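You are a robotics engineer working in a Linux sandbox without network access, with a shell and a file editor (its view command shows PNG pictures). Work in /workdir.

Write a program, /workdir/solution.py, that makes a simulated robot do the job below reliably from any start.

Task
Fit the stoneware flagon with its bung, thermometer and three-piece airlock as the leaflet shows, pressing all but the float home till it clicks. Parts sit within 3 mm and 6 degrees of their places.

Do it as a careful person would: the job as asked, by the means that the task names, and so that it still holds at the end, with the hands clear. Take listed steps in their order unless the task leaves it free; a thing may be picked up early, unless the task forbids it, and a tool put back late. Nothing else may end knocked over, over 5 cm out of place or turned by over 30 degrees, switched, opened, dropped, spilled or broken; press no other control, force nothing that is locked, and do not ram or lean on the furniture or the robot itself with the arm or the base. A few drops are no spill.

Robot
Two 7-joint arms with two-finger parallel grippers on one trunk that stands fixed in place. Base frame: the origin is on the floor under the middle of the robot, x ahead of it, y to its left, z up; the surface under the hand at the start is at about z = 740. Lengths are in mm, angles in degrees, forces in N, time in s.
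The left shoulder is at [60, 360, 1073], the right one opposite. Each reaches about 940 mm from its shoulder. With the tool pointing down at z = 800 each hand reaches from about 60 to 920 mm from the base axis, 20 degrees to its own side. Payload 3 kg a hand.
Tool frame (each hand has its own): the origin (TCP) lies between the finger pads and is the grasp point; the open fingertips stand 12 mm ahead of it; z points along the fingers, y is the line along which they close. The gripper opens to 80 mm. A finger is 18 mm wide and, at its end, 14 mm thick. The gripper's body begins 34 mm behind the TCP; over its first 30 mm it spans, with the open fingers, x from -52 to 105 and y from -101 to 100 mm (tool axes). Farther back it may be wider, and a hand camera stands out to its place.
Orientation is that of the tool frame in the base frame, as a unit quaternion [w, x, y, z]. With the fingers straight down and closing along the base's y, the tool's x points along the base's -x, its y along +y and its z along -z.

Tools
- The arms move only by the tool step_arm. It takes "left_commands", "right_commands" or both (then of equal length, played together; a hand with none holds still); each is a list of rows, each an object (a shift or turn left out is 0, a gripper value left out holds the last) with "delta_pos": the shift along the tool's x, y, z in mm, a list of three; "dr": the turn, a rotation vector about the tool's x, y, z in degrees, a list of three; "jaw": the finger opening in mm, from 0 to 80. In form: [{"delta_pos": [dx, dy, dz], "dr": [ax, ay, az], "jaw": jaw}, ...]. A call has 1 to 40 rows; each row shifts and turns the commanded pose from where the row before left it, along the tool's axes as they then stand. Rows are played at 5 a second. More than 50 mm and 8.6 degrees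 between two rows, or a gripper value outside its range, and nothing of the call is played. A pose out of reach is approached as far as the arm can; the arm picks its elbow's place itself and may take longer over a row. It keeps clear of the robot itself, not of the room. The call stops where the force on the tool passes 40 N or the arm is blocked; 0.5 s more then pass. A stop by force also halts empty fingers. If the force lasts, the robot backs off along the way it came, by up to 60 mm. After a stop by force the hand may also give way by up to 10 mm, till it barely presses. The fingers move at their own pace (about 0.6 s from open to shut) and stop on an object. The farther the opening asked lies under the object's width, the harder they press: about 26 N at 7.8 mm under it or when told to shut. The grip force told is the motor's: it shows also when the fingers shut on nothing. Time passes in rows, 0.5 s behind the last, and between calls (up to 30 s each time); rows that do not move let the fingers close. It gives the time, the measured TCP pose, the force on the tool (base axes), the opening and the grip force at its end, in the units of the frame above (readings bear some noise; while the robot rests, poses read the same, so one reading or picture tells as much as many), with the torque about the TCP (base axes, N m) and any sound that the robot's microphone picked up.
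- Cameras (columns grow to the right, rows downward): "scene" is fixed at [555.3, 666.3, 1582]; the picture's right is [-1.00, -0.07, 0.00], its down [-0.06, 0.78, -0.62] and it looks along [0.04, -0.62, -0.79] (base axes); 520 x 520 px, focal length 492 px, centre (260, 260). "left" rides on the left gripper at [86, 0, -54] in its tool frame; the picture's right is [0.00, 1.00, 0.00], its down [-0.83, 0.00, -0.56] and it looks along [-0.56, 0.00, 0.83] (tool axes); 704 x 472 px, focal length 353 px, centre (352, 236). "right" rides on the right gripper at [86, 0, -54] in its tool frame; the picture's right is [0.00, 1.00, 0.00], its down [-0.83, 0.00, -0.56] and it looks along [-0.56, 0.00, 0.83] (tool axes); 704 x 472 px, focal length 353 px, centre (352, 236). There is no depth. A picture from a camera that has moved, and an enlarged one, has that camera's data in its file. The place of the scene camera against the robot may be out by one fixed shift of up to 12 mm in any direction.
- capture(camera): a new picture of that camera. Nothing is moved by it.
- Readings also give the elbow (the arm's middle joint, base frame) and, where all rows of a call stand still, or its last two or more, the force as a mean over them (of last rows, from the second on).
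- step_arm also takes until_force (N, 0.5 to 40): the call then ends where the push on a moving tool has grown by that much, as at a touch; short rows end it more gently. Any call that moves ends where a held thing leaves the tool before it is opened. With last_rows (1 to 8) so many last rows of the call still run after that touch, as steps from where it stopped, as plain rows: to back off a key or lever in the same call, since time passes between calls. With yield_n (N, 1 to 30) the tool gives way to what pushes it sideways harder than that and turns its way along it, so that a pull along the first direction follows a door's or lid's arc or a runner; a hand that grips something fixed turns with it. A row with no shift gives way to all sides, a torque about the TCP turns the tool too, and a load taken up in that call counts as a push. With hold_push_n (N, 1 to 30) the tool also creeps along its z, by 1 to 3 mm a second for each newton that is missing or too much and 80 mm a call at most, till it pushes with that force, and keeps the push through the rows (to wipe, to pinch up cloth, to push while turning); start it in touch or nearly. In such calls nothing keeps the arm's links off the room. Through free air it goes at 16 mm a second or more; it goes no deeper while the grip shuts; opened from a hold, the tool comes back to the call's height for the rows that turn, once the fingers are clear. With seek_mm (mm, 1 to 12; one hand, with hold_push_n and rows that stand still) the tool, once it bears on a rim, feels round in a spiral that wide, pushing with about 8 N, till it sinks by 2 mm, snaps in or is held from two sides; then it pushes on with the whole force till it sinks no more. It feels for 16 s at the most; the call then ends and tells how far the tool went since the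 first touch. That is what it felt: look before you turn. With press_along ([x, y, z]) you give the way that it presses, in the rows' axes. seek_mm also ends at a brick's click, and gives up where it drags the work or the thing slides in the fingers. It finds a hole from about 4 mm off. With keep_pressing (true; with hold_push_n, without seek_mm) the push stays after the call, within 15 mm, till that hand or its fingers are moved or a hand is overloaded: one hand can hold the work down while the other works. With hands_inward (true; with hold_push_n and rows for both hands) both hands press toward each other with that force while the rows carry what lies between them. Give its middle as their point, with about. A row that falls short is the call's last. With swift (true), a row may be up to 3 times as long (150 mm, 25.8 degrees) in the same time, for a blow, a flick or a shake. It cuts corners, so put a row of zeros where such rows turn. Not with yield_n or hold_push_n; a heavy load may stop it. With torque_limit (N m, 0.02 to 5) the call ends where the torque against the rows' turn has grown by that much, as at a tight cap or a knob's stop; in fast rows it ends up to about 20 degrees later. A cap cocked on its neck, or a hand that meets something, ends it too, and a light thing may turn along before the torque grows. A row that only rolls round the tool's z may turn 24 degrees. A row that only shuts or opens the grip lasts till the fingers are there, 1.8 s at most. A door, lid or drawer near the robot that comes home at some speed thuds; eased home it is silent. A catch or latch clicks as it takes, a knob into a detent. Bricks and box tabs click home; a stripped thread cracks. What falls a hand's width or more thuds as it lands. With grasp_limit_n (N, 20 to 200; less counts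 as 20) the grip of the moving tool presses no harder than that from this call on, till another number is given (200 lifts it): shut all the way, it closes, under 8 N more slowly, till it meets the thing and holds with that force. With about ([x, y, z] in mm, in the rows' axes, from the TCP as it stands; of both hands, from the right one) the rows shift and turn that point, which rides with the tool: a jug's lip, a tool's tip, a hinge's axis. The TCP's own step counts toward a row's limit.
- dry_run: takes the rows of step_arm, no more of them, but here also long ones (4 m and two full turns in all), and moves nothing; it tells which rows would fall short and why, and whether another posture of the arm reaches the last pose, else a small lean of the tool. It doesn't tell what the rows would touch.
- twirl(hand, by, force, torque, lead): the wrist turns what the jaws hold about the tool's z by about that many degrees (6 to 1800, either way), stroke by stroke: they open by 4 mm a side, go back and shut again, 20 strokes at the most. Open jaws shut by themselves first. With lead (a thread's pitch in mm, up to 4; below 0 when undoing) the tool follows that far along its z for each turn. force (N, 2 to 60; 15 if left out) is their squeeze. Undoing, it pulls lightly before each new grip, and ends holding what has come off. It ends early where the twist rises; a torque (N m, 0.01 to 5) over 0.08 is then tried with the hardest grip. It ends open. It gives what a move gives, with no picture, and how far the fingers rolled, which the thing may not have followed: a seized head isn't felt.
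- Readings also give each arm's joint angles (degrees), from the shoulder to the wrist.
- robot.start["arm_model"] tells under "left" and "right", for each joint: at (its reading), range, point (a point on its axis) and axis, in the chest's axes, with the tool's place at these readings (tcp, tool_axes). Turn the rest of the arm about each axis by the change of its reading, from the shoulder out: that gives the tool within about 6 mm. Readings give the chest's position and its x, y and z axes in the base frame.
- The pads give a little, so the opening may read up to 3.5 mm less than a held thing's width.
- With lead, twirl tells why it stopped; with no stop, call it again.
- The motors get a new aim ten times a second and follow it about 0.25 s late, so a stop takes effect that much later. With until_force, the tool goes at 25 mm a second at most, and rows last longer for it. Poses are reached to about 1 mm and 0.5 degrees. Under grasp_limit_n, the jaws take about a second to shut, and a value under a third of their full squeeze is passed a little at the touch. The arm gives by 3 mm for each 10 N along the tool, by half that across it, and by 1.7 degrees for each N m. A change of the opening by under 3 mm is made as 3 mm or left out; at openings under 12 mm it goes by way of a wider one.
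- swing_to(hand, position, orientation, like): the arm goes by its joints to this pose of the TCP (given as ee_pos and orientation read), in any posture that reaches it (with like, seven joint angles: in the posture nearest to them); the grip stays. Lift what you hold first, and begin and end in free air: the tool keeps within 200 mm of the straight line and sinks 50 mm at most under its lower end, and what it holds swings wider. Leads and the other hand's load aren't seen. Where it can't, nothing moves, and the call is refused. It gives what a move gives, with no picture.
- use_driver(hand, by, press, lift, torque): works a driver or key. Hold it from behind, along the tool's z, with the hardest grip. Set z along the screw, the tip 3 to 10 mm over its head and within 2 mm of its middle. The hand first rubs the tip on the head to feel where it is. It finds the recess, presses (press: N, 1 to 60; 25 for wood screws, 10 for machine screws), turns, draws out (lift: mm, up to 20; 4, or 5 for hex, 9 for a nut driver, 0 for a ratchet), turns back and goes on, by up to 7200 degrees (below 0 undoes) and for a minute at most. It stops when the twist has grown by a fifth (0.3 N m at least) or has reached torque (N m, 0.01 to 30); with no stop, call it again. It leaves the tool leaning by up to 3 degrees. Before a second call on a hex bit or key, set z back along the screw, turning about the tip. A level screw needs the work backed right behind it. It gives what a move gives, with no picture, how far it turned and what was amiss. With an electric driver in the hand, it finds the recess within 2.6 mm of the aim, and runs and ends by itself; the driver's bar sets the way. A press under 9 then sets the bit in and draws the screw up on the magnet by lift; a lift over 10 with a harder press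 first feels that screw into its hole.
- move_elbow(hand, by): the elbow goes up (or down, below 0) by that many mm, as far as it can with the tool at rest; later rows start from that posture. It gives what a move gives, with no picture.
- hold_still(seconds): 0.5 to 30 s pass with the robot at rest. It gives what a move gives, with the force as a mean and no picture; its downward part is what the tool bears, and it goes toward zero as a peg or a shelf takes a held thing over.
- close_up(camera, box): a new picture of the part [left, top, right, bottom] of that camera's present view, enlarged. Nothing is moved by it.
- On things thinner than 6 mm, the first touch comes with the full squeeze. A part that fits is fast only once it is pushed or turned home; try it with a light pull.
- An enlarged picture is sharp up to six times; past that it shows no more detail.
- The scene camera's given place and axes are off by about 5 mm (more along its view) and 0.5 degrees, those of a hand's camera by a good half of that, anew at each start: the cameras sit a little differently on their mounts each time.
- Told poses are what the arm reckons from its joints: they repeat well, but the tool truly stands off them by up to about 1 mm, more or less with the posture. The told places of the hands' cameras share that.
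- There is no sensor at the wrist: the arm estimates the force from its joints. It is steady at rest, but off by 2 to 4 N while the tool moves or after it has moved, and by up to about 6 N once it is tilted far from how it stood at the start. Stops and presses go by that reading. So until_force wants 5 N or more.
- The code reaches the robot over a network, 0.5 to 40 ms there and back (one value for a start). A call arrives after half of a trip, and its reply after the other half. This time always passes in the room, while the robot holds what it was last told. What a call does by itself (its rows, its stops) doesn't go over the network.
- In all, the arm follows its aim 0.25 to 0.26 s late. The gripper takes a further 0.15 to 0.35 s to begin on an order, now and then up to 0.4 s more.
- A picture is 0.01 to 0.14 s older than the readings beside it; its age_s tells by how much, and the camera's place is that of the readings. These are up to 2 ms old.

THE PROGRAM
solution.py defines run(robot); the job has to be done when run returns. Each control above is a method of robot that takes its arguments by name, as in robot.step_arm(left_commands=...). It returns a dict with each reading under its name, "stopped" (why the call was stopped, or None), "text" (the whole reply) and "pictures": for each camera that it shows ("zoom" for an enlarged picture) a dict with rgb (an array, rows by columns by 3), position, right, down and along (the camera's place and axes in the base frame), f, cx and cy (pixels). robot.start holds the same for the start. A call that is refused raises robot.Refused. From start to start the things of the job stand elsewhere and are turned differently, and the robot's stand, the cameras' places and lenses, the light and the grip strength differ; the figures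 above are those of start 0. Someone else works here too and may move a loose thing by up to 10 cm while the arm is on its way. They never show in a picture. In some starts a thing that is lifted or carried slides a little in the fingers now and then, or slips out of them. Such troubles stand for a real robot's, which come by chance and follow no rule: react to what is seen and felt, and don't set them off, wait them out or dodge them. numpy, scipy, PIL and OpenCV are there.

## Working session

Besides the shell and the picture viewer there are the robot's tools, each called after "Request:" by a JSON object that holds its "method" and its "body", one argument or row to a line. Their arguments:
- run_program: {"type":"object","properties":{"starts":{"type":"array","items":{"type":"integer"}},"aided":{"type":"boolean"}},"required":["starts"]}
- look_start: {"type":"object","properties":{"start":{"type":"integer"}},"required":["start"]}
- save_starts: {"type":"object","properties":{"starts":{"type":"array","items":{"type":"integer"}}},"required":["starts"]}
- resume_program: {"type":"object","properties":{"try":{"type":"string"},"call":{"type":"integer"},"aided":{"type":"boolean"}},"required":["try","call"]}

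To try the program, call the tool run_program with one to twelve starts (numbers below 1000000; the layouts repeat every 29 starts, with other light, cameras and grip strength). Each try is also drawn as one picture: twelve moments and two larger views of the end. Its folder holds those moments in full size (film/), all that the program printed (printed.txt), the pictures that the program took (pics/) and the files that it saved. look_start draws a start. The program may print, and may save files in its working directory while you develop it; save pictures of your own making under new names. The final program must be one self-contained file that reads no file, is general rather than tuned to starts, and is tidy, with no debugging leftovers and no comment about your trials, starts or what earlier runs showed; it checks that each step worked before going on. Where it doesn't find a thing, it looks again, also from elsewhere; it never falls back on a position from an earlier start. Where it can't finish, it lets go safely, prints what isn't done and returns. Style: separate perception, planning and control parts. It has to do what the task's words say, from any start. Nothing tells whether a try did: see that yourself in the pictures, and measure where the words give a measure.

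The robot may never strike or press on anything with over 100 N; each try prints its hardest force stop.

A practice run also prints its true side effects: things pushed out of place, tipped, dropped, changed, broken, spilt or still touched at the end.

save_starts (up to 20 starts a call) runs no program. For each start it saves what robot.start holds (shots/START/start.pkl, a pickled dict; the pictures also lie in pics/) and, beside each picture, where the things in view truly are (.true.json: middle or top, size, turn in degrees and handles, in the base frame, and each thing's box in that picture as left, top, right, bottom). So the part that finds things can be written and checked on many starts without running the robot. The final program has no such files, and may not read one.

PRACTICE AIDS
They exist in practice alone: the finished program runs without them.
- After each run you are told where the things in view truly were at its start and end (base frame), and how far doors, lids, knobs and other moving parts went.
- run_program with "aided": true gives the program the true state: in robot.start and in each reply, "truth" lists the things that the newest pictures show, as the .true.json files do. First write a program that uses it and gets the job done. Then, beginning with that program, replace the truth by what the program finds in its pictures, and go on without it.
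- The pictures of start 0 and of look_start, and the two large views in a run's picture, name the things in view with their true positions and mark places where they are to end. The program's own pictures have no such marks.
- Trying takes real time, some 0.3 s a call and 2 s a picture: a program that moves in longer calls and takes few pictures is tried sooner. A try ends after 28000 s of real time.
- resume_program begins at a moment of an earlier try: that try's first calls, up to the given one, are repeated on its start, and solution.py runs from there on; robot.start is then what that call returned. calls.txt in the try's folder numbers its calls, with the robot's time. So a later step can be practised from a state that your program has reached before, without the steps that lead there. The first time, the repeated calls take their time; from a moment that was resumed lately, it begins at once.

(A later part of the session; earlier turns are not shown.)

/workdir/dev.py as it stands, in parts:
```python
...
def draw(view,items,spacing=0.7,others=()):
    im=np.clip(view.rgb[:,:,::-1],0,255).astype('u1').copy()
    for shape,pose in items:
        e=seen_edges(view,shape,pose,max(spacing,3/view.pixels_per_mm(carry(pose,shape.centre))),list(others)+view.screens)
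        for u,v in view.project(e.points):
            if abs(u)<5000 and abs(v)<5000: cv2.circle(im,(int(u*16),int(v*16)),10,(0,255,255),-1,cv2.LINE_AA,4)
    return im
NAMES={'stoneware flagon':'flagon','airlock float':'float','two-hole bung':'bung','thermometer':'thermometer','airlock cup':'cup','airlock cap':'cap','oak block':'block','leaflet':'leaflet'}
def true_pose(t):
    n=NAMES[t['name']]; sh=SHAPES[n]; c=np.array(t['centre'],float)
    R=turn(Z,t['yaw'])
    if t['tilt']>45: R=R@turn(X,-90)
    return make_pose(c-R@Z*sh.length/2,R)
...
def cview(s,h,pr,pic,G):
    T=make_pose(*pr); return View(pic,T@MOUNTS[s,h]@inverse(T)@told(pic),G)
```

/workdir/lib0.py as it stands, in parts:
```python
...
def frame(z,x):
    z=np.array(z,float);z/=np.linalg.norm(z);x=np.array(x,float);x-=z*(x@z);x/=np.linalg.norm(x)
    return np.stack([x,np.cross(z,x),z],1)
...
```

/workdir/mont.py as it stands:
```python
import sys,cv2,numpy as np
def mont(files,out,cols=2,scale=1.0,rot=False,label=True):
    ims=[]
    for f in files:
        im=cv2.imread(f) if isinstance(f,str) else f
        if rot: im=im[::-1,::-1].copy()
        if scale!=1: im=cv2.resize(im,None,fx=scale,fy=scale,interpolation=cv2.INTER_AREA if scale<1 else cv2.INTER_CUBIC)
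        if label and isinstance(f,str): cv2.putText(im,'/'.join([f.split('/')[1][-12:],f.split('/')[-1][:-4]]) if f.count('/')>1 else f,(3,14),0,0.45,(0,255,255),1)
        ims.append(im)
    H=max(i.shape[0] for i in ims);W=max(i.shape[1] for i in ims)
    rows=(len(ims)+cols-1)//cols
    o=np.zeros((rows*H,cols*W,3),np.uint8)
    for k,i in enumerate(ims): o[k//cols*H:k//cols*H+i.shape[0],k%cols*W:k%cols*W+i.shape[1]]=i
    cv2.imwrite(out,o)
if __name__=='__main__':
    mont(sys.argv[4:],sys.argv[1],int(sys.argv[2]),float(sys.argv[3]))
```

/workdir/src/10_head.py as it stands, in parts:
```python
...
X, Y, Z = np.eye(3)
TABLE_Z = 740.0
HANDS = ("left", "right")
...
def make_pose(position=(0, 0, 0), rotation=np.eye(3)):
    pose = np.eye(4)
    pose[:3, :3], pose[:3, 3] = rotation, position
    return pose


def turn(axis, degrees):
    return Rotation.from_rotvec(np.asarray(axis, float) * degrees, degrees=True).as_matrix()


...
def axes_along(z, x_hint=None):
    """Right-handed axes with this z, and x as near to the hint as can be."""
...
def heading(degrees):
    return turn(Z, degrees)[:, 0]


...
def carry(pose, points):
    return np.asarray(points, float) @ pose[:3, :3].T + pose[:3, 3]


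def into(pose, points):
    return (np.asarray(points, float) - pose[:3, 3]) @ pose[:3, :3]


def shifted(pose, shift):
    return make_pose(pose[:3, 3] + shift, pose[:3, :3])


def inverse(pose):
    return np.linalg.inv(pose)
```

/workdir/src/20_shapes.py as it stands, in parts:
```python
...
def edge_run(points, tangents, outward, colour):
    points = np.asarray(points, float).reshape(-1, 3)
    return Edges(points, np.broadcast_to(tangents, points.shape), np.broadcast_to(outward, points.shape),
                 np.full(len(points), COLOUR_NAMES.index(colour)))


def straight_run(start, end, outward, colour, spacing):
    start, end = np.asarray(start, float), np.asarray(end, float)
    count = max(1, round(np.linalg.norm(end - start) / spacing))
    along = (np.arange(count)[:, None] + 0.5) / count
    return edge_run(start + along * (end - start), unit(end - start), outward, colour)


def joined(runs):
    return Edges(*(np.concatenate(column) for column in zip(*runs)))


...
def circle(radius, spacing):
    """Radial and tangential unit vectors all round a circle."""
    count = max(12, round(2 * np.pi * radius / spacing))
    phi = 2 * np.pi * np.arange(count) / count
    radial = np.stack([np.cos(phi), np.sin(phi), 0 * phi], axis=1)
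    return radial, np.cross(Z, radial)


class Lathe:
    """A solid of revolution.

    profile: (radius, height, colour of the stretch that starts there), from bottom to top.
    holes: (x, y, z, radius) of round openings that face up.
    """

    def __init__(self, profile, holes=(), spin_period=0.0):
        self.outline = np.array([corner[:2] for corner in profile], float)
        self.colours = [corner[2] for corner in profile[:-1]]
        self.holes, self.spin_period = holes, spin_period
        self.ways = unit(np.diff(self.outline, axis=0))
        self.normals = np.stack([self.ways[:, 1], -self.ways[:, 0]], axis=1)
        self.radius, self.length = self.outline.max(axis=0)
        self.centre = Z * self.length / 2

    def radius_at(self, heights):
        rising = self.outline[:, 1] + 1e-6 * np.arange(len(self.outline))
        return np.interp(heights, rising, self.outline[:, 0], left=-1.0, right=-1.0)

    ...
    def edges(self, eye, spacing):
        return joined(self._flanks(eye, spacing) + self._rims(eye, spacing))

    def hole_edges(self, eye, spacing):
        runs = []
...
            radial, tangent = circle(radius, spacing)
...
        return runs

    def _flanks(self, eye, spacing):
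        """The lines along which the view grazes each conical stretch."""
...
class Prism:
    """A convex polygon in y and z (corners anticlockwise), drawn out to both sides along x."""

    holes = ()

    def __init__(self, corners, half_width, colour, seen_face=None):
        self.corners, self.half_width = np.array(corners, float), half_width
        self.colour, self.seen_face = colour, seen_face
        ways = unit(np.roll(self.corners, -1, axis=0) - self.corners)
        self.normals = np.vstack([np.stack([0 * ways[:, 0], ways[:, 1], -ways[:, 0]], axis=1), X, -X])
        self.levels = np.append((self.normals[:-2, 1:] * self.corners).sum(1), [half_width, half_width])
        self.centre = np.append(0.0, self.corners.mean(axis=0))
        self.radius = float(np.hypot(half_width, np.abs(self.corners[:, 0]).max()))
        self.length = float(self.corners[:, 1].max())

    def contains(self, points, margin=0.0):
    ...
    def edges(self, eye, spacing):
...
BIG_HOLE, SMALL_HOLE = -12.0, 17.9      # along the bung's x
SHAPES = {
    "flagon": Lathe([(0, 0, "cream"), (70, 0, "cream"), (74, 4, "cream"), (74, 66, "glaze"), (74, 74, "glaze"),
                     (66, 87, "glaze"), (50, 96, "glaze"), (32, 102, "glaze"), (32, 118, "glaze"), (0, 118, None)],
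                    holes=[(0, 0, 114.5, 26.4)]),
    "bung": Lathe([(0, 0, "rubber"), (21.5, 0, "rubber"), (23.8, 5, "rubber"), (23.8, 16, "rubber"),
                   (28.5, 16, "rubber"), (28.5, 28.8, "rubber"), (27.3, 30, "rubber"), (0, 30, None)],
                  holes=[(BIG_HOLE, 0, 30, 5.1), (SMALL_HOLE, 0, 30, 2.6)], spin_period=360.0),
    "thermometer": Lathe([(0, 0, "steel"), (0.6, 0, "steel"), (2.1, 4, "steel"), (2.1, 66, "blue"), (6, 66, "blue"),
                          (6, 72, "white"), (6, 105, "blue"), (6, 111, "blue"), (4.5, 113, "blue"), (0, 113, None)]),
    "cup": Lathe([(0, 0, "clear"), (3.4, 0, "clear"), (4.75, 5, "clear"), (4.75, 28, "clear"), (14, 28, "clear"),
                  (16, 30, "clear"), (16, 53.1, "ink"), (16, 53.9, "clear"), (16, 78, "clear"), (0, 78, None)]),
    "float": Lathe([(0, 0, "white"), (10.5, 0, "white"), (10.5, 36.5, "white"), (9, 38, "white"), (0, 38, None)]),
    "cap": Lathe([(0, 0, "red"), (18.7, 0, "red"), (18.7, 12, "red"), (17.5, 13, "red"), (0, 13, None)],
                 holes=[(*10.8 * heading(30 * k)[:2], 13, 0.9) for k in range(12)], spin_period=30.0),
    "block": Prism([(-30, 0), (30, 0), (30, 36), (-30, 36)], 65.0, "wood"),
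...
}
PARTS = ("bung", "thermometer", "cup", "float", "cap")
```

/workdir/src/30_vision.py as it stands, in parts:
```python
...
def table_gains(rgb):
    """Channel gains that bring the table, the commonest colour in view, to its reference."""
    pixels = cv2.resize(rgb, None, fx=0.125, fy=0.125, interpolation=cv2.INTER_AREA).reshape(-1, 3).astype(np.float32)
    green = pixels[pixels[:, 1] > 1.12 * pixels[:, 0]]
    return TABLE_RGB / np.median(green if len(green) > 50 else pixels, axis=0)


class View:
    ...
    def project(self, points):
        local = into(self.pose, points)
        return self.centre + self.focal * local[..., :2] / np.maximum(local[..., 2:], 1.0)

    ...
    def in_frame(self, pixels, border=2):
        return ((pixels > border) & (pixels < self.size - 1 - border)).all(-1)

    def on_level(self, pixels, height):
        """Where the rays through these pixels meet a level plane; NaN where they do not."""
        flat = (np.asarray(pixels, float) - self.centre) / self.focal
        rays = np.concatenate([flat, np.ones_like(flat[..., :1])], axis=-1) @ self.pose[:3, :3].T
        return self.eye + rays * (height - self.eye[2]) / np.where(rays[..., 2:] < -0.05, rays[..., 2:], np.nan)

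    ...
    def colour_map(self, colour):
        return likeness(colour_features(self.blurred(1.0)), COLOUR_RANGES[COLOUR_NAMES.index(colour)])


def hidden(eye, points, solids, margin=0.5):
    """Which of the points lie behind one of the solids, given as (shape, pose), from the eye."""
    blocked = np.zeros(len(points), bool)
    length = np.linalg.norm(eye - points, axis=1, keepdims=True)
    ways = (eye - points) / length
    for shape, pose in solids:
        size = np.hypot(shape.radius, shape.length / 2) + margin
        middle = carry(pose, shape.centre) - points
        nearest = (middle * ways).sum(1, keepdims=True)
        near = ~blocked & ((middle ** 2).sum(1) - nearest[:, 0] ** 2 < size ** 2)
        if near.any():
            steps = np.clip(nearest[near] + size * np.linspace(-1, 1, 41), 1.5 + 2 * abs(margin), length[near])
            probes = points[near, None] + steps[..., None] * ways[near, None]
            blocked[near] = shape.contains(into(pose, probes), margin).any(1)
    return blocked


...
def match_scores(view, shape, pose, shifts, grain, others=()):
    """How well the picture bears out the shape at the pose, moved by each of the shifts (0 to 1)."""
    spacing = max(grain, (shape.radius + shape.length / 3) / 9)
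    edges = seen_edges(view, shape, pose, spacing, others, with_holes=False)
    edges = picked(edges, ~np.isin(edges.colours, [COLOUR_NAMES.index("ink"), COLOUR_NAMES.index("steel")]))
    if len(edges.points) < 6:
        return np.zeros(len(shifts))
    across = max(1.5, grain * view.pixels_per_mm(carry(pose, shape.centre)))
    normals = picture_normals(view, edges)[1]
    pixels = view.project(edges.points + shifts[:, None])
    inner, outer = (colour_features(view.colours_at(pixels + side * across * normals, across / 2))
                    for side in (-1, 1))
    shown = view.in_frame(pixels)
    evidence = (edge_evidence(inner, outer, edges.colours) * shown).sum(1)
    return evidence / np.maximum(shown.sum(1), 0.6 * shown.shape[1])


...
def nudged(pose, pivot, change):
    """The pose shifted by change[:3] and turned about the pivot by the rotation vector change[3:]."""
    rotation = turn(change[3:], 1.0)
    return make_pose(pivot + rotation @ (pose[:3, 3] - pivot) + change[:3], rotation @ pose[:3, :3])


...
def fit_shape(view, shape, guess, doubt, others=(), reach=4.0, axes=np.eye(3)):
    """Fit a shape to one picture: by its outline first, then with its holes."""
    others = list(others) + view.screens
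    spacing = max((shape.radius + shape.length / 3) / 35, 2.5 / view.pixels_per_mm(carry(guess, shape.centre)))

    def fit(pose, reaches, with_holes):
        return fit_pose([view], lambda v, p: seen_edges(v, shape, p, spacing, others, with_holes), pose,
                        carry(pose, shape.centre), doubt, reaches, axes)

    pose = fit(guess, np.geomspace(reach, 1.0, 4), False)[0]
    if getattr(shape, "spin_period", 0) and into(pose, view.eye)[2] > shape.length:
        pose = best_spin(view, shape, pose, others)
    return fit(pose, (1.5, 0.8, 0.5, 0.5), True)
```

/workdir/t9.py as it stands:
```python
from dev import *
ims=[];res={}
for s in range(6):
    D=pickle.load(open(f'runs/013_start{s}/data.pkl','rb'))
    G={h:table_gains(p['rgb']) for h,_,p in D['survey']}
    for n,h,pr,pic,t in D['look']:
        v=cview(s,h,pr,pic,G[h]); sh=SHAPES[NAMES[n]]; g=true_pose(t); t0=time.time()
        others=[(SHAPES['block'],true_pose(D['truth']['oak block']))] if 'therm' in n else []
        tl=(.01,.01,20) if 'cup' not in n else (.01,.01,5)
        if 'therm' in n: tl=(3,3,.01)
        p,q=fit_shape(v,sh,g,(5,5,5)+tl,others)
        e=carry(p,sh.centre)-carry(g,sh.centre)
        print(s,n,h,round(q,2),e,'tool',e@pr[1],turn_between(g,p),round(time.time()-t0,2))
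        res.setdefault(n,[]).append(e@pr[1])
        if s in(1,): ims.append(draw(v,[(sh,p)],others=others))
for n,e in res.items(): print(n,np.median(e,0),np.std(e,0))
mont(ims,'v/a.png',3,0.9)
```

View /workdir/v/a.png

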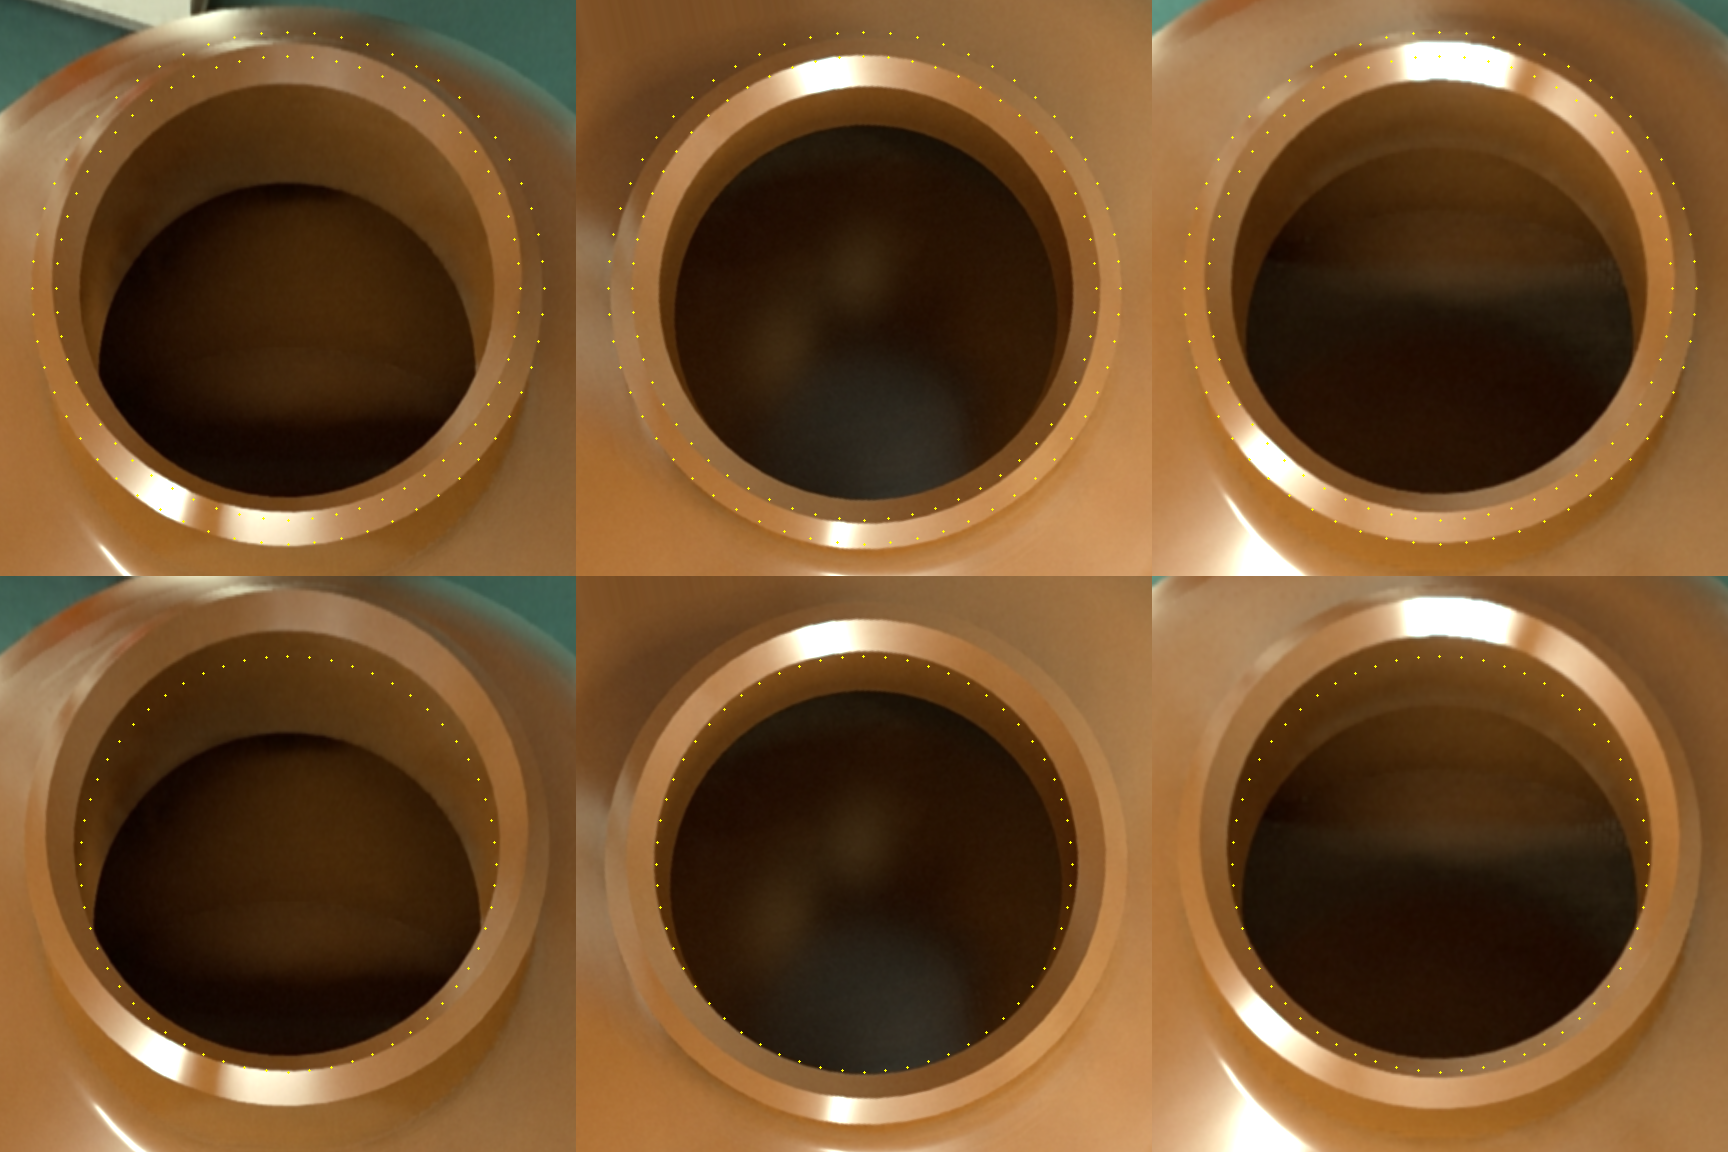

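```bash
cd /workdir; python3 - <<'E'
import re
s=open('src/20_shapes.py').read()
s=re.sub(r'BIG_HOLE, SMALL_HOLE = -12.0, [0-9.]+','BIG_HOLE, SMALL_HOLE = -12.0, 17.0',s)
s=s.replace('(0, 0, 114.5, 26.4)','(0, 0, 117.8, 25.8)').replace('(SMALL_HOLE, 0, 30, 2.6)','(SMALL_HOLE, 0, 30, 2.7)').replace('(21.5, 0, "rubber")','(20.8, 0, "rubber")')
s=s.replace('''(6, 72, "white"), (6, 105, "blue"), (6, 111, "blue"), (4.5, 113, "blue"), (0, 113, None)]),''','''(6, 72, "white"), (6.35, 72.5, "white"), (6.35, 104.5, "white"), (6, 105, "blue"),
                          (6, 111, "blue"), (4.5, 113, "blue"), (0, 113, None)]),''')
s=s.replace('(16, 78, "clear"), (0, 78, None)','(16, 77.7, "clear"), (0, 77.7, None)').replace('(4.75, 5, "clear"), (4.75, 28','(4.8, 5, "clear"), (4.8, 28')
s=s.replace('(18.7, 0, "red"), (18.7, 12, "red")','(18.8, 0, "red"), (19, 11, "red")').replace('10.8 * heading','10.9 * heading')
open('src/20_shapes.py','w').write(s)
E
python3 t9.py | tail -6; python3 t10.py cap flagon thermometer; python3 - <<'E'
import json
for t in json.load(open('/workdir/shots/3/pics/000_scene.true.json'))['things']: print(t)
E
```

```text
two-hole bung [-0.12  0.03 -0.09] [0.55 0.42 0.52]
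airlock cap [ 0.85 -0.63 -1.31] [0.66 0.78 0.94]
stoneware flagon [-2.1  -0.02  4.46] [1.7  0.57 3.1 ]
thermometer [ 0.2   0.07 -0.98] [0.68 0.37 0.77]
airlock cup [-0.23  0.03 -0.05] [0.4  0.55 0.56]
airlock float [ 0.15  0.26 -0.02] [1.08 0.43 0.67]
('cap', 'err') 9 [0.47 0.91 1.53]
('cap', 'flank z0') 390 [-0.03  0.1   0.38]
('cap', 'flank z11') 28 [0.4  0.44 0.45]
('cap', 'hole0 far') 100 [-0.02  0.04  0.09]
('cap', 'hole0 near') 107 [-0.05  0.02  0.09]
('cap', 'hole1 far') 1150 [-0.02  0.03  0.1 ]
('cap', 'hole1 near') 1127 [-0.04  0.02  0.09]
('cap', 'rim r17.5 z13.0') 174 [0.03 0.17 0.37]
('cap', 'rim r18.8 z0.0') 698 [-0.48  0.1   0.21]
('cap', 'rim r19.0 z11.0') 1030 [0.13 0.28 0.38]
('cap', 'share') 9 [0.73 0.77 0.8 ]
('flagon', 'err') 23 [0.59 0.76 1.34]
('flagon', 'flank z0') 22 [-1.56 -1.47 -1.38]
('flagon', 'flank z102') 1382 [-0.61 -0.18  0.02]
('flagon', 'flank z4') 1670 [-0.05  0.06  0.26]
('flagon', 'flank z66') 218 [-0.95 -0.64 -0.31]
('flagon', 'flank z74') 1158 [-0.49 -0.25  0.02]
('flagon', 'flank z87') 135 [-0.26 -0.21 -0.15]
('flagon', 'flank z96') 67 [-0.83 -0.77 -0.68]
('flagon', 'hole0 far') 7486 [-0.3  -0.19 -0.03]
('flagon', 'hole0 near') 5933 [-0.08 -0.01  0.02]
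('flagon', 'rim r32.0 z118.0') 3784 [-0.72 -0.1   0.11]
('flagon', 'rim r50.0 z96.0') 49 [-0.67 -0.56 -0.23]
('flagon', 'rim r66.0 z87.0') 3349 [-0.76 -0.24  0.07]
('flagon', 'rim r70.0 z0.0') 154 [-2.15 -1.42 -1.34]
('flagon', 'rim r74.0 z4.0') 249 [-1.15 -0.1   0.02]
('flagon', 'rim r74.0 z66.0') 1549 [-0.98 -0.1   0.03]
('flagon', 'rim r74.0 z74.0') 4253 [-1.34 -0.97 -0.49]
('flagon', 'share') 23 [0.45 0.55 0.58]
('thermometer', 'err') 10 [0.49 0.58 0.73]
('thermometer', 'flank z104') 3 [0.06 0.27 0.82]
('thermometer', 'flank z105') 240 [-0.09 -0.    0.06]
('thermometer', 'flank z111') 29 [-0.15 -0.09  0.07]
('thermometer', 'flank z4') 994 [0.   0.07 0.18]
('thermometer', 'flank z66') 51 [-0.08 -0.04  0.  ]
('thermometer', 'flank z72') 1228 [-0.04 -0.    0.02]
('thermometer', 'rim r4.5 z113.0') 63 [-0.21  0.07  0.15]
('thermometer', 'rim r6.0 z105.0') 358 [-0.    0.03  0.08]
('thermometer', 'rim r6.0 z111.0') 298 [-0.06  0.06  0.16]
('thermometer', 'rim r6.0 z66.0') 250 [0.   0.05 0.11]
('thermometer', 'rim r6.0 z72.0') 72 [0.47 0.64 0.76]
('thermometer', 'rim r6.3 z104.5') 4 [-0.09  0.02  0.33]
('thermometer', 'rim r6.3 z72.5') 140 [-0.18 -0.09 -0.04]
('thermometer', 'rim r6.4 z104.5') 6 [0.05 0.22 0.32]
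('thermometer', 'rim r6.4 z72.5') 148 [-0.23 -0.12 -0.05]
('thermometer', 'share') 10 [0.8  0.82 0.84]
{'name': 'stoneware flagon', 'centre': [498.0, 5.0, 799.0], 'size': [148.0, 148.0, 118.0], 'yaw': -89.0, 'tilt': 0, 'foot_top_z': [740.0, 858.0], 'box': [257, 235, 331, 313]}
{'name': 'airlock float', 'centre': [787.0, 136.0, 759.0], 'size': [21.0, 21.0, 38.0], 'yaw': 161.0, 'tilt': 0, 'foot_top_z': [740.0, 778.0], 'box': [129, 296, 144, 317]}
{'name': 'two-hole bung', 'centre': [691.0, 85.0, 755.0], 'size': [57.0, 57.0, 30.0], 'yaw': 112.0, 'tilt': 0, 'foot_top_z': [740.0, 770.0], 'box': [176, 281, 206, 309]}
{'name': 'thermometer', 'centre': [671.0, -217.0, 800.0], 'size': [12.0, 12.0, 113.0], 'yaw': -73.0, 'tilt': 2, 'foot_top_z': [744.0, 857.0]}
{'name': 'airlock cup', 'centre': [546.0, -260.0, 756.0], 'size': [32.0, 32.0, 78.0], 'yaw': 20.0, 'tilt': 90, 'foot_top_z': [737.0, 776.0], 'box': [284, 192, 298, 206]}
{'name': 'airlock cap', 'centre': [566.0, 250.0, 747.0], 'size': [38.0, 38.0, 13.0], 'yaw': 115.0, 'tilt': 0, 'foot_top_z': [740.0, 753.0], 'box': [220, 369, 243, 392]}
{'name': 'oak block', 'centre': [660.0, -182.0, 758.0], 'size': [130.0, 60.0, 36.0], 'yaw': -73.0, 'tilt': 0, 'foot_top_z': [740.0, 776.0], 'box': [227, 198, 253, 239]}
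{'name': 'leaflet', 'centre': [941.0, 123.0, 873.0], 'size': [420.0, 193.0, 265.0], 'yaw': -87.0, 'tilt': 0, 'foot_top_z': [740.0, 1005.0], 'box': [0, 125, 148, 393]}
```

```bash
cd /workdir; sed -i 's/(18.8, 0, "red"), (19, 11, "red"), (17.5, 13, "red")/(18.9, 0, "red"), (19, 12, "red"), (17.7, 13, "red")/; s/(74, 74, "glaze")/(73.3, 74, "glaze")/' src/20_shapes.py; cat > t12.py <<'E'
from dev import *
ims=[]
for s in (1,3,4):
    D=pickle.load(open(f'runs/013_start{s}/data.pkl','rb'))
    for h,pr,pic in D['survey']:
        v=cview(s,h,pr,pic,table_gains(pic['rgb']))
        ims.append(draw(v,[(SHAPES[NAMES[n]],true_pose(t)) for n,t in D['truth'].items() if n in ('leaflet','oak block','stoneware flagon')],3))
mont(ims,'v/a.png',2,1)
E
python3 t12.py
```

```text
(no output)
```

View /workdir/v/a.png

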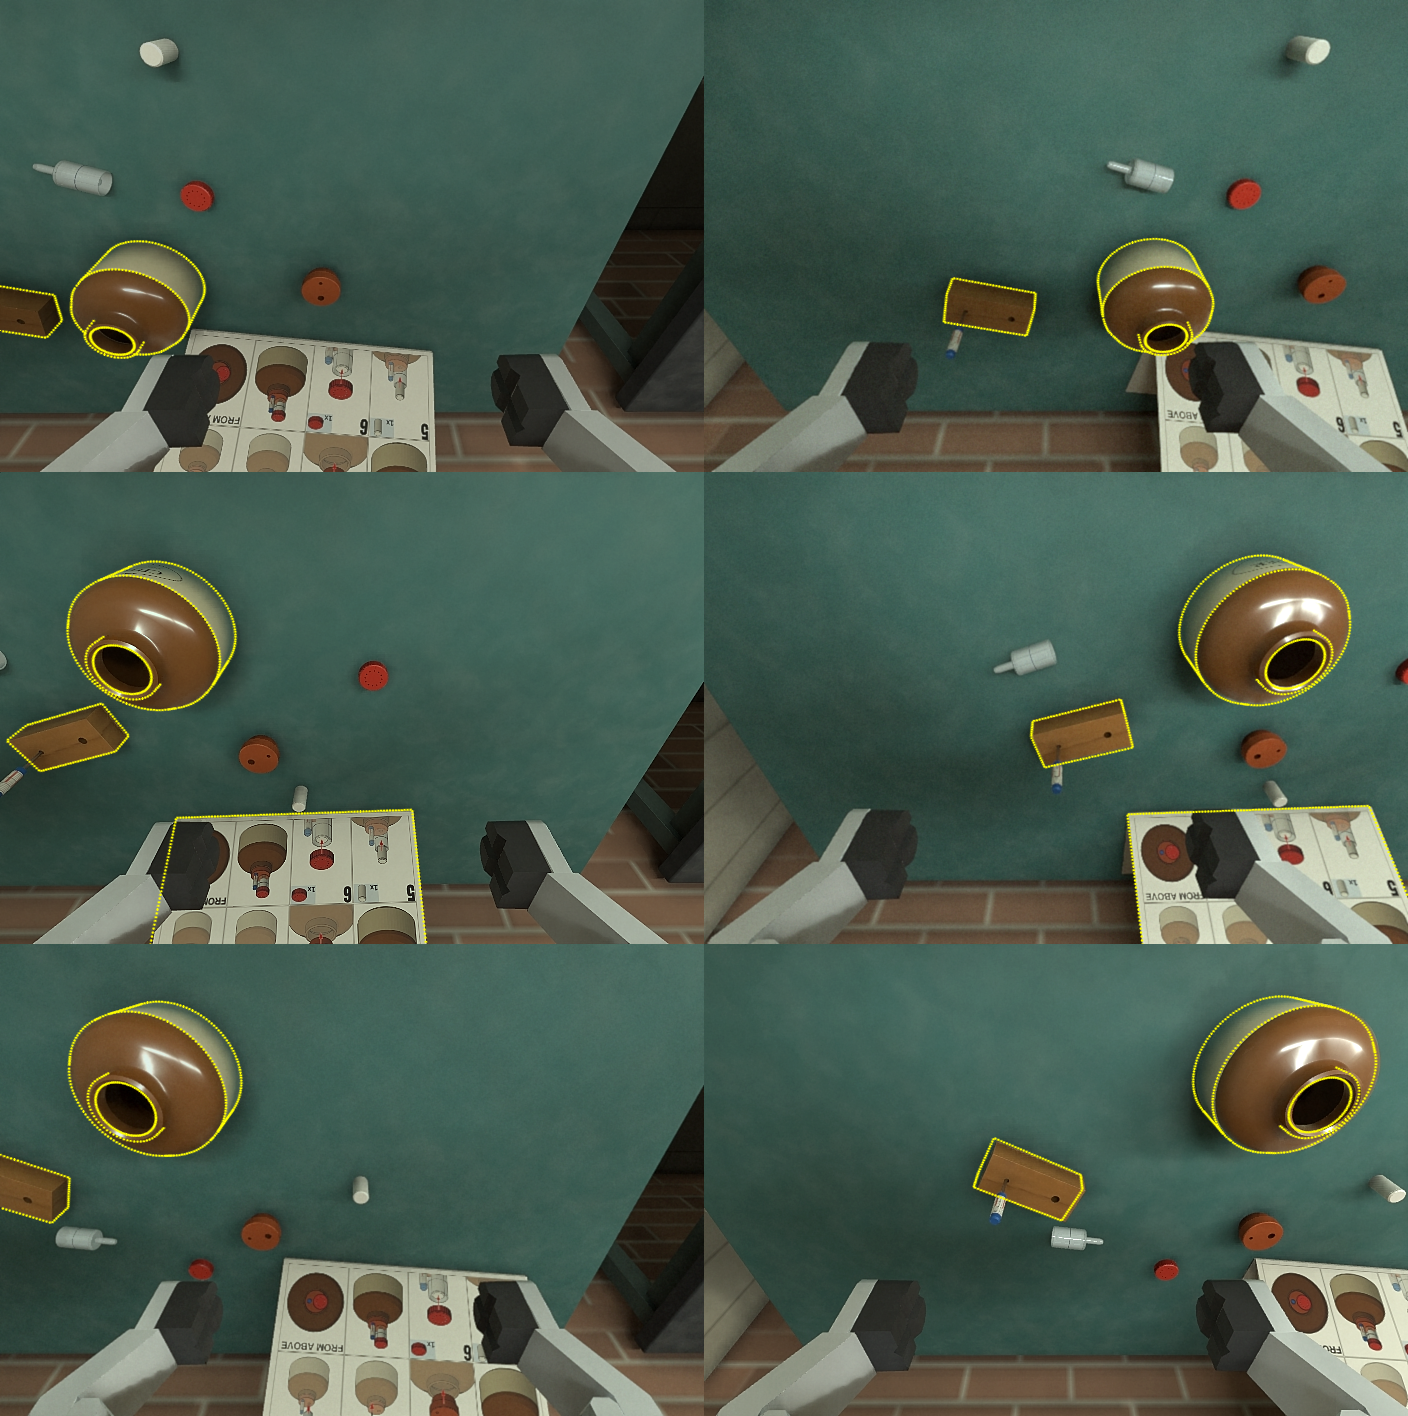

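```bash
cd /workdir; python3 - <<'E'
s=open('src/20_shapes.py').read()
s=s.replace('''        self.centre = Z * self.length / 2
''','''        self.centre = Z * self.length / 2
        self.size = float(np.hypot(self.radius, self.length / 2))
''')
s=s.replace('''        self.radius = float(np.hypot(half_width, np.abs(self.corners[:, 0]).max()))
        self.length = float(self.corners[:, 1].max())
''','''        self.size = float(np.hypot(half_width, np.linalg.norm(self.corners - self.centre[1:], axis=1).max()))

    def hull(self):
        return np.array([[x, *corner] for corner in self.corners for x in (-self.half_width, self.half_width)])
''')
s=s.replace('''    holes = ()

    def __init__(self, corners''','''    holes, spin_period = (), 0.0

    def __init__(self, corners''')
s=s.replace('''    def radius_at(self''','''    def hull(self):
        """Points all round the corners of the profile."""
        return np.array([radius * heading(phi) + height * Z for radius, height in self.outline
                         for phi in range(0, 360, 30)])

    def radius_at(self''')
s=s.replace('''        runs = []
        for *middle, radius in self.holes if eye[2] > self.length else ():
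            radial, tangent = circle(radius, spacing)
            runs.append(edge_run(middle + radius * radial, tangent, -radial, self.colours[-1]))
        return runs
''','''        runs = []
        for *middle, radius in self.holes:
            if (eye[2] - middle[2]) * (middle[2] - self.centre[2]) > 0:
                radial, tangent = circle(radius, spacing)
                runs.append(edge_run(middle + radius * radial, tangent, -radial, self.colours[-1]))
        return runs
''').replace('of round openings that face up.','of round openings in the end faces.')
a=s.index('PARTS = (')
s=s[:a]+'''PARTS = ("bung", "thermometer", "cup", "float", "cap")
FINGER = (Prism([(0, -5.5), (14.3, -5.5), (14.3, 11), (0, 11)], 8.75, "pad"),
          Prism([(8, -34), (27, -34), (16, -5.5), (8, -5.5)], 10.0, "white"))


@dataclass(frozen=True)
class Looks:
    """How a thing is searched for."""
    mark: tuple         # a point of it ...
    colour: str         # ... that shows this colour from all sides
    rests: tuple        # the leans of its axis at which it can rest on the table
    grain: float        # step of the search
    good: float = 0.55  # share of its edges that a true fit finds


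LOOKS = {
    "leaflet": Looks((0, -70, 50), "white", (0,), 12.0, 0.3),
    "flagon": Looks((0, 0, 85), "glaze", (0,), 7.0, 0.3),
    "block": Looks((0, 0, 18), "wood", (0,), 5.0),
    "bung": Looks((0, 0, 20), "rubber", (0, 180, 72), 3.5),
    "cap": Looks((0, 0, 7), "red", (0, 180, 90), 3.0),
    "thermometer": Looks((0, 0, 109), "blue", (0, 87), 2.0, 0.5),
    "cup": Looks((0, 0, 42), "clear", (90, 180), 3.0),
    "float": Looks((0, 0, 19), "white", (0, 90, 180), 2.5),
}


@dataclass(frozen=True)
class Fitting:
    """Where a part belongs and how it is handled."""
    host: str           # the thing that takes it
    seat: tuple         # its origin in the host's frame when it is home
    depth: float        # how far it goes in
    finger_stop: float  # the fingertips stay above this height on it
    clicks: bool = True


FITTINGS = {
    "bung": Fitting("flagon", (0, 0, 102), 16, 17.5),
    "thermometer": Fitting("bung", (SMALL_HOLE, 0, -36), 66, 80),
    "cup": Fitting("bung", (BIG_HOLE, 0, 2), 28, 47),
    "float": Fitting("cup", (0, 0, 37), 41, 23, clicks=False),
    "cap": Fitting("cup", (0, 0, 67), 11, 1.5),
}
'''
open('src/20_shapes.py','w').write(s)
s=open('src/30_vision.py').read()
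s=s.replace('size = np.hypot(shape.radius, shape.length / 2) + margin','size = shape.size + margin')
s=s.replace('(shape.radius + shape.length / 3) / 9','shape.size / 8').replace('(shape.radius + shape.length / 3) / 35','shape.size / 30')
s=s.replace('if getattr(shape, "spin_period", 0) and','if shape.spin_period and')
open('src/30_vision.py','w').write(s)
E
cat > src/40_scene.py <<'E'
def finger_solids(tool, opening):
    return [(piece, tool @ make_pose(rotation=turn(Z, side)) @ make_pose(Y * opening / 2))
            for piece in FINGER for side in (0, 180)]


def finger_edges(opening):
    """The sharp edges of the two pads as the hand's camera sees them, in the tool frame."""
    runs = []
    for side in (-1, 1):
        for start, end, outward, colour in (((8.75, 9.4, -4), (8.75, 9.4, 7), side * Y, "pad"),
                                            ((8.75, 14.25, -4), (8.75, 14.25, 7), side * Y, "white"),
                                            ((8.75, 2.5, 9.65), (8.75, 8, 9.65), Z, "pad"),
                                            ((-8.75, 3, -5.45), (-8.75, 7, -5.45), -X, "pad")):
            ends = (np.array([start, end]) + Y * opening / 2) * [1, side, 1]
            runs.append(straight_run(*ends, outward, colour, 0.35))
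    return joined(runs)


def resting_pose(name, lean, yaw):
    """A thing at rest on the table, with its mark above the origin."""
    rotation = turn(Z, yaw) @ turn(Y, lean)
    position = -rotation @ LOOKS[name].mark
    position[2] = TABLE_Z - (SHAPES[name].hull() @ rotation[2]).min()
    if name == "thermometer" and lean == 0:
        position[2] += 4        # it stands in a blind hole of the block
    return make_pose(position, rotation)


def middle(name, pose):
    return carry(pose, SHAPES[name].centre)


class Scene:
    """What is known of the table top: the poses of the things, and the walls behind and beside it."""

    WALL_WAYS = np.array([heading(degrees) for degrees in range(-100, 16, 5)])

    def __init__(self):
        self.poses = {}
        self.fitted = []
        self.wall_levels = np.full(len(self.WALL_WAYS), -np.inf)

    def solids(self, but=()):
        return [(SHAPES[name], pose) for name, pose in self.poses.items() if name not in but]

    def place(self, name, pose):
        """Note where a thing is; the flagon and the parts in it move as one."""
        if name in self.fitted or name == "flagon" and name in self.poses:
            motion = pose @ inverse(self.poses[name])
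            if name != "bung":
                motion = make_pose(pose[:3, 3] - self.poses[name][:3, 3])
            for member in ["flagon"] + self.fitted:
                self.poses[member] = motion @ self.poses[member]
        else:
            self.poses[name] = pose

    def seat(self, name):
        fitting = FITTINGS[name]
        return self.poses[fitting.host] @ make_pose(fitting.seat)

    def wall_gap(self, points):
        return (self.wall_levels - points @ self.WALL_WAYS.T).min(-1)

    def widen_table(self, view):
        """The walls stand no nearer than the farthest table top in the picture."""
        green = cv2.erode((view.colour_map("table") > 0.5).astype(np.uint8), np.ones((5, 5)))
        count, labels = cv2.connectedComponents(green)
        if count > 1:
            rows, columns = np.nonzero(labels == 1 + np.bincount(labels[labels > 0] - 1).argmax())
            points = view.on_level(np.stack([columns, rows], axis=1)[::7], TABLE_Z)
            self.wall_levels = np.fmax(self.wall_levels, np.nanmax(points @ self.WALL_WAYS.T, axis=0))

    def marked_spots(self, view, name, height):
        """Clusters of places at this height where the picture shows the thing's colour and nothing known."""
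        looks = LOOKS[name]
        grid = np.stack(np.meshgrid(np.arange(150, 1200, looks.grain), np.arange(-850, 850, looks.grain),
                                    [height], indexing="ij"), axis=-1)[:, :, 0]
        pixels = view.project(grid)
        marked = view.in_frame(pixels)
        columns, rows = np.round(pixels[marked]).astype(int).T
        marked[marked] = cv2.dilate(view.colour_map(looks.colour), np.ones((3, 3)))[rows, columns] > 0.5
        marked[marked] = self.wall_gap(grid[marked]) > 0
        marked[marked] = ~hidden(view.eye, grid[marked], self.solids(but=[name]) + view.screens, margin=2.0)
        count, labels = cv2.connectedComponents(cv2.dilate(marked.astype(np.uint8), np.ones((3, 3))))
        clusters = sorted((grid[marked & (labels == label)] for label in range(1, count)), key=len, reverse=True)
        return [cluster[::1 + len(cluster) // 700] for cluster in clusters[:8]]

    def candidates(self, view, name):
        """Poses at which the picture may show the thing, best first, each with its score."""
        shape, looks, found = SHAPES[name], LOOKS[name], []
        others = self.solids(but=[name]) + view.screens
        for lean in looks.rests:
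            round_from_above = isinstance(shape, Lathe) and lean % 180 == 0
            poses = [resting_pose(name, lean, yaw) for yaw in ([0] if round_from_above else range(0, 360, 8))]
            for spots in self.marked_spots(view, name, carry(poses[0], looks.mark)[2]):
                centre = spots.mean(axis=0)
                tried = [shifted(pose, centre * [1, 1, 0]) for pose in poses]
                scores = np.array([match_scores(view, shape, pose, spots - centre, looks.grain, others)
                                   for pose in tried])
                k, spot = np.unravel_index(scores.argmax(), scores.shape)
                found.append((scores[k, spot], shifted(tried[k], spots[spot] - centre)))
        return sorted(found, key=lambda pair: -pair[0])

    def is_gone(self, view, name):
        """Whether the picture shows the thing's place well, but not the thing."""
        shape, pose, others = SHAPES[name], self.poses[name], self.solids(but=[name]) + view.screens
        points = shape.edges(into(pose, view.eye), shape.size / 8).points
        points = carry(pose, points)
        if len(points) < 6 or np.mean(view.in_frame(view.project(points)) & ~hidden(view.eye, points, others)) < 0.7:
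            return False
        shifts = LOOKS[name].grain * np.array([0 * X, X, -X, Y, -Y])
        return match_scores(view, shape, pose, shifts, LOOKS[name].grain, others).max() < 0.2


def fit_resting(view, name, guess, others):
    """Fit a thing that rests on the table or is home in its seat: its height is known."""
    lean = 3.0 if name == "thermometer" or abs(guess[2, 2]) < 0.9 else 0.05
    return fit_shape(view, SHAPES[name], guess, (8, 8, 0.05 + lean / 3, lean, lean, 10), others,
                     reach=1.5 * LOOKS[name].grain)


def fit_either_way(view, name, guess, others):
    """As fit_resting, but the float, whose ends look alike, is also tried end for end."""
    guesses = [guess]
    if name == "float":
        guesses.append(guess @ make_pose(Z * SHAPES[name].length, turn(X, 180)))
    return max((fit_resting(view, name, pose, others) for pose in guesses), key=lambda fit: fit[1])


def fit_held(view, name, tool, expected, others):
    """Fit a part between the pads, where it may have slid and swung about the line of the grip."""
    shape, closing, pad = SHAPES[name], tool[:3, 1], carry(tool, Z * PAD_Z)
    slides = np.arange(-24, 25, 2.0)
    shifts = np.array([[x, 0, z] for x in slides for z in slides]) @ tool[:3, :3].T
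    guesses = []
    for swing in range(-84, 85, 6):
        pose = nudged(expected, pad, np.append(np.zeros(3), swing * closing))
        scores = match_scores(view, shape, pose, shifts, 1.5, others + view.screens)
        guesses.append((scores.max(), shifted(pose, shifts[scores.argmax()])))
    guesses.sort(key=lambda pair: -pair[0])
    fits = [fit_shape(view, shape, pose, (0.5, 4, 4, 8, 1.5, 8), others, 3.0, axes_along(pose[:3, 2], closing))
            for pose in [expected] + [pose for _, pose in guesses[:4]]]
    best = max(fits, key=lambda fit: fit[1])
    return best if best[1] > fits[0][1] + 0.04 else fits[0]


E
sed -i 's/^TABLE_Z = 740.0/TABLE_Z = 740.0\nPAD_Z = 3.0         # the middle of the finger pads, along the tool'"'"'s z/' src/10_head.py
cat > t13.py <<'E'
from dev import *
import sys
for s in map(int,sys.argv[1:]):
    D=pickle.load(open(f'runs/013_start{s}/data.pkl','rb')); sc=Scene(); tr={NAMES[n]:t for n,t in D['truth'].items()}
    views=[]
    for h,pr,pic in D['survey']:
        v=cview(s,h,pr,pic,table_gains(pic['rgb'])); v.screens=finger_solids(make_pose(*pr),80); sc.widen_table(v); views.append(v)
    print('start',s,'walls',sc.wall_levels[[0,2,4,18,20,22]].round())
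    for n in LOOKS:
        t0=time.time()
        c=sorted([(q,k,p) for k,v in enumerate(views) for q,p in sc.candidates(v,n)],key=lambda x:-x[0])
        if not c: print(n,'none'); continue
        q,k,p=c[0]; p,sh=fit_resting(views[k],n,p,sc.solids()); sc.poses[n]=p
        err=lambda p:(np.linalg.norm((middle(n,p)-middle(n,true_pose(tr[n])))[:2]).round(1) if n in tr else None)
        print(f'{n:12s} {q:.2f} share {sh:.2f} err',err(p),'axis',p[:3,2],'| others',[(round(float(q),2),float(err(p) or 0),round(float(p[2,2]))) for q,k,p in c[1:5]],round(time.time()-t0,1))
E
python3 t13.py 0 1 2 3 4 5
```

```text
start 0 walls [ 580.  691.  847. 1192. 1116. 1185.]
leaflet      0.77 share 0.74 err None axis [0. 0. 1.] | others [(0.76, 0.0, 1), (0.52, 0.0, 1), (0.49, 0.0, 1), (0.4, 0.0, 1)] 0.8
flagon       0.91 share 0.93 err 0.4 axis [ 0. -0.  1.] | others [(0.87, 4.0, 1), (0.35, 707.2, 1), (0.32, 480.1, 1), (0.29, 225.5, 1)] 0.2Traceback (most recent call last):
  File "/workdir/t13.py", line 15, in <module>
    print(f'{n:12s} {q:.2f} share {sh:.2f} err',err(p),'axis',p[:3,2],'| others',[(round(float(q),2),float(err(p) or 0),round(float(p[2,2]))) for q,k,p in c[1:5]],round(time.time()-t0,1))
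                                                ~~~^^^
  File "/workdir/t13.py", line 14, in <lambda>
    err=lambda p:(np.linalg.norm((middle(n,p)-middle(n,true_pose(tr[n])))[:2]).round(1) if n in tr else None)
                                                       ~~~~~~~~~^^^^^^^
  File "/workdir/dev.py", line 20, in true_pose
    return make_pose(c-R@Z*sh.length/2,R)
                           ^^^^^^^^^
AttributeError: 'Prism' object has no attribute 'length'
```

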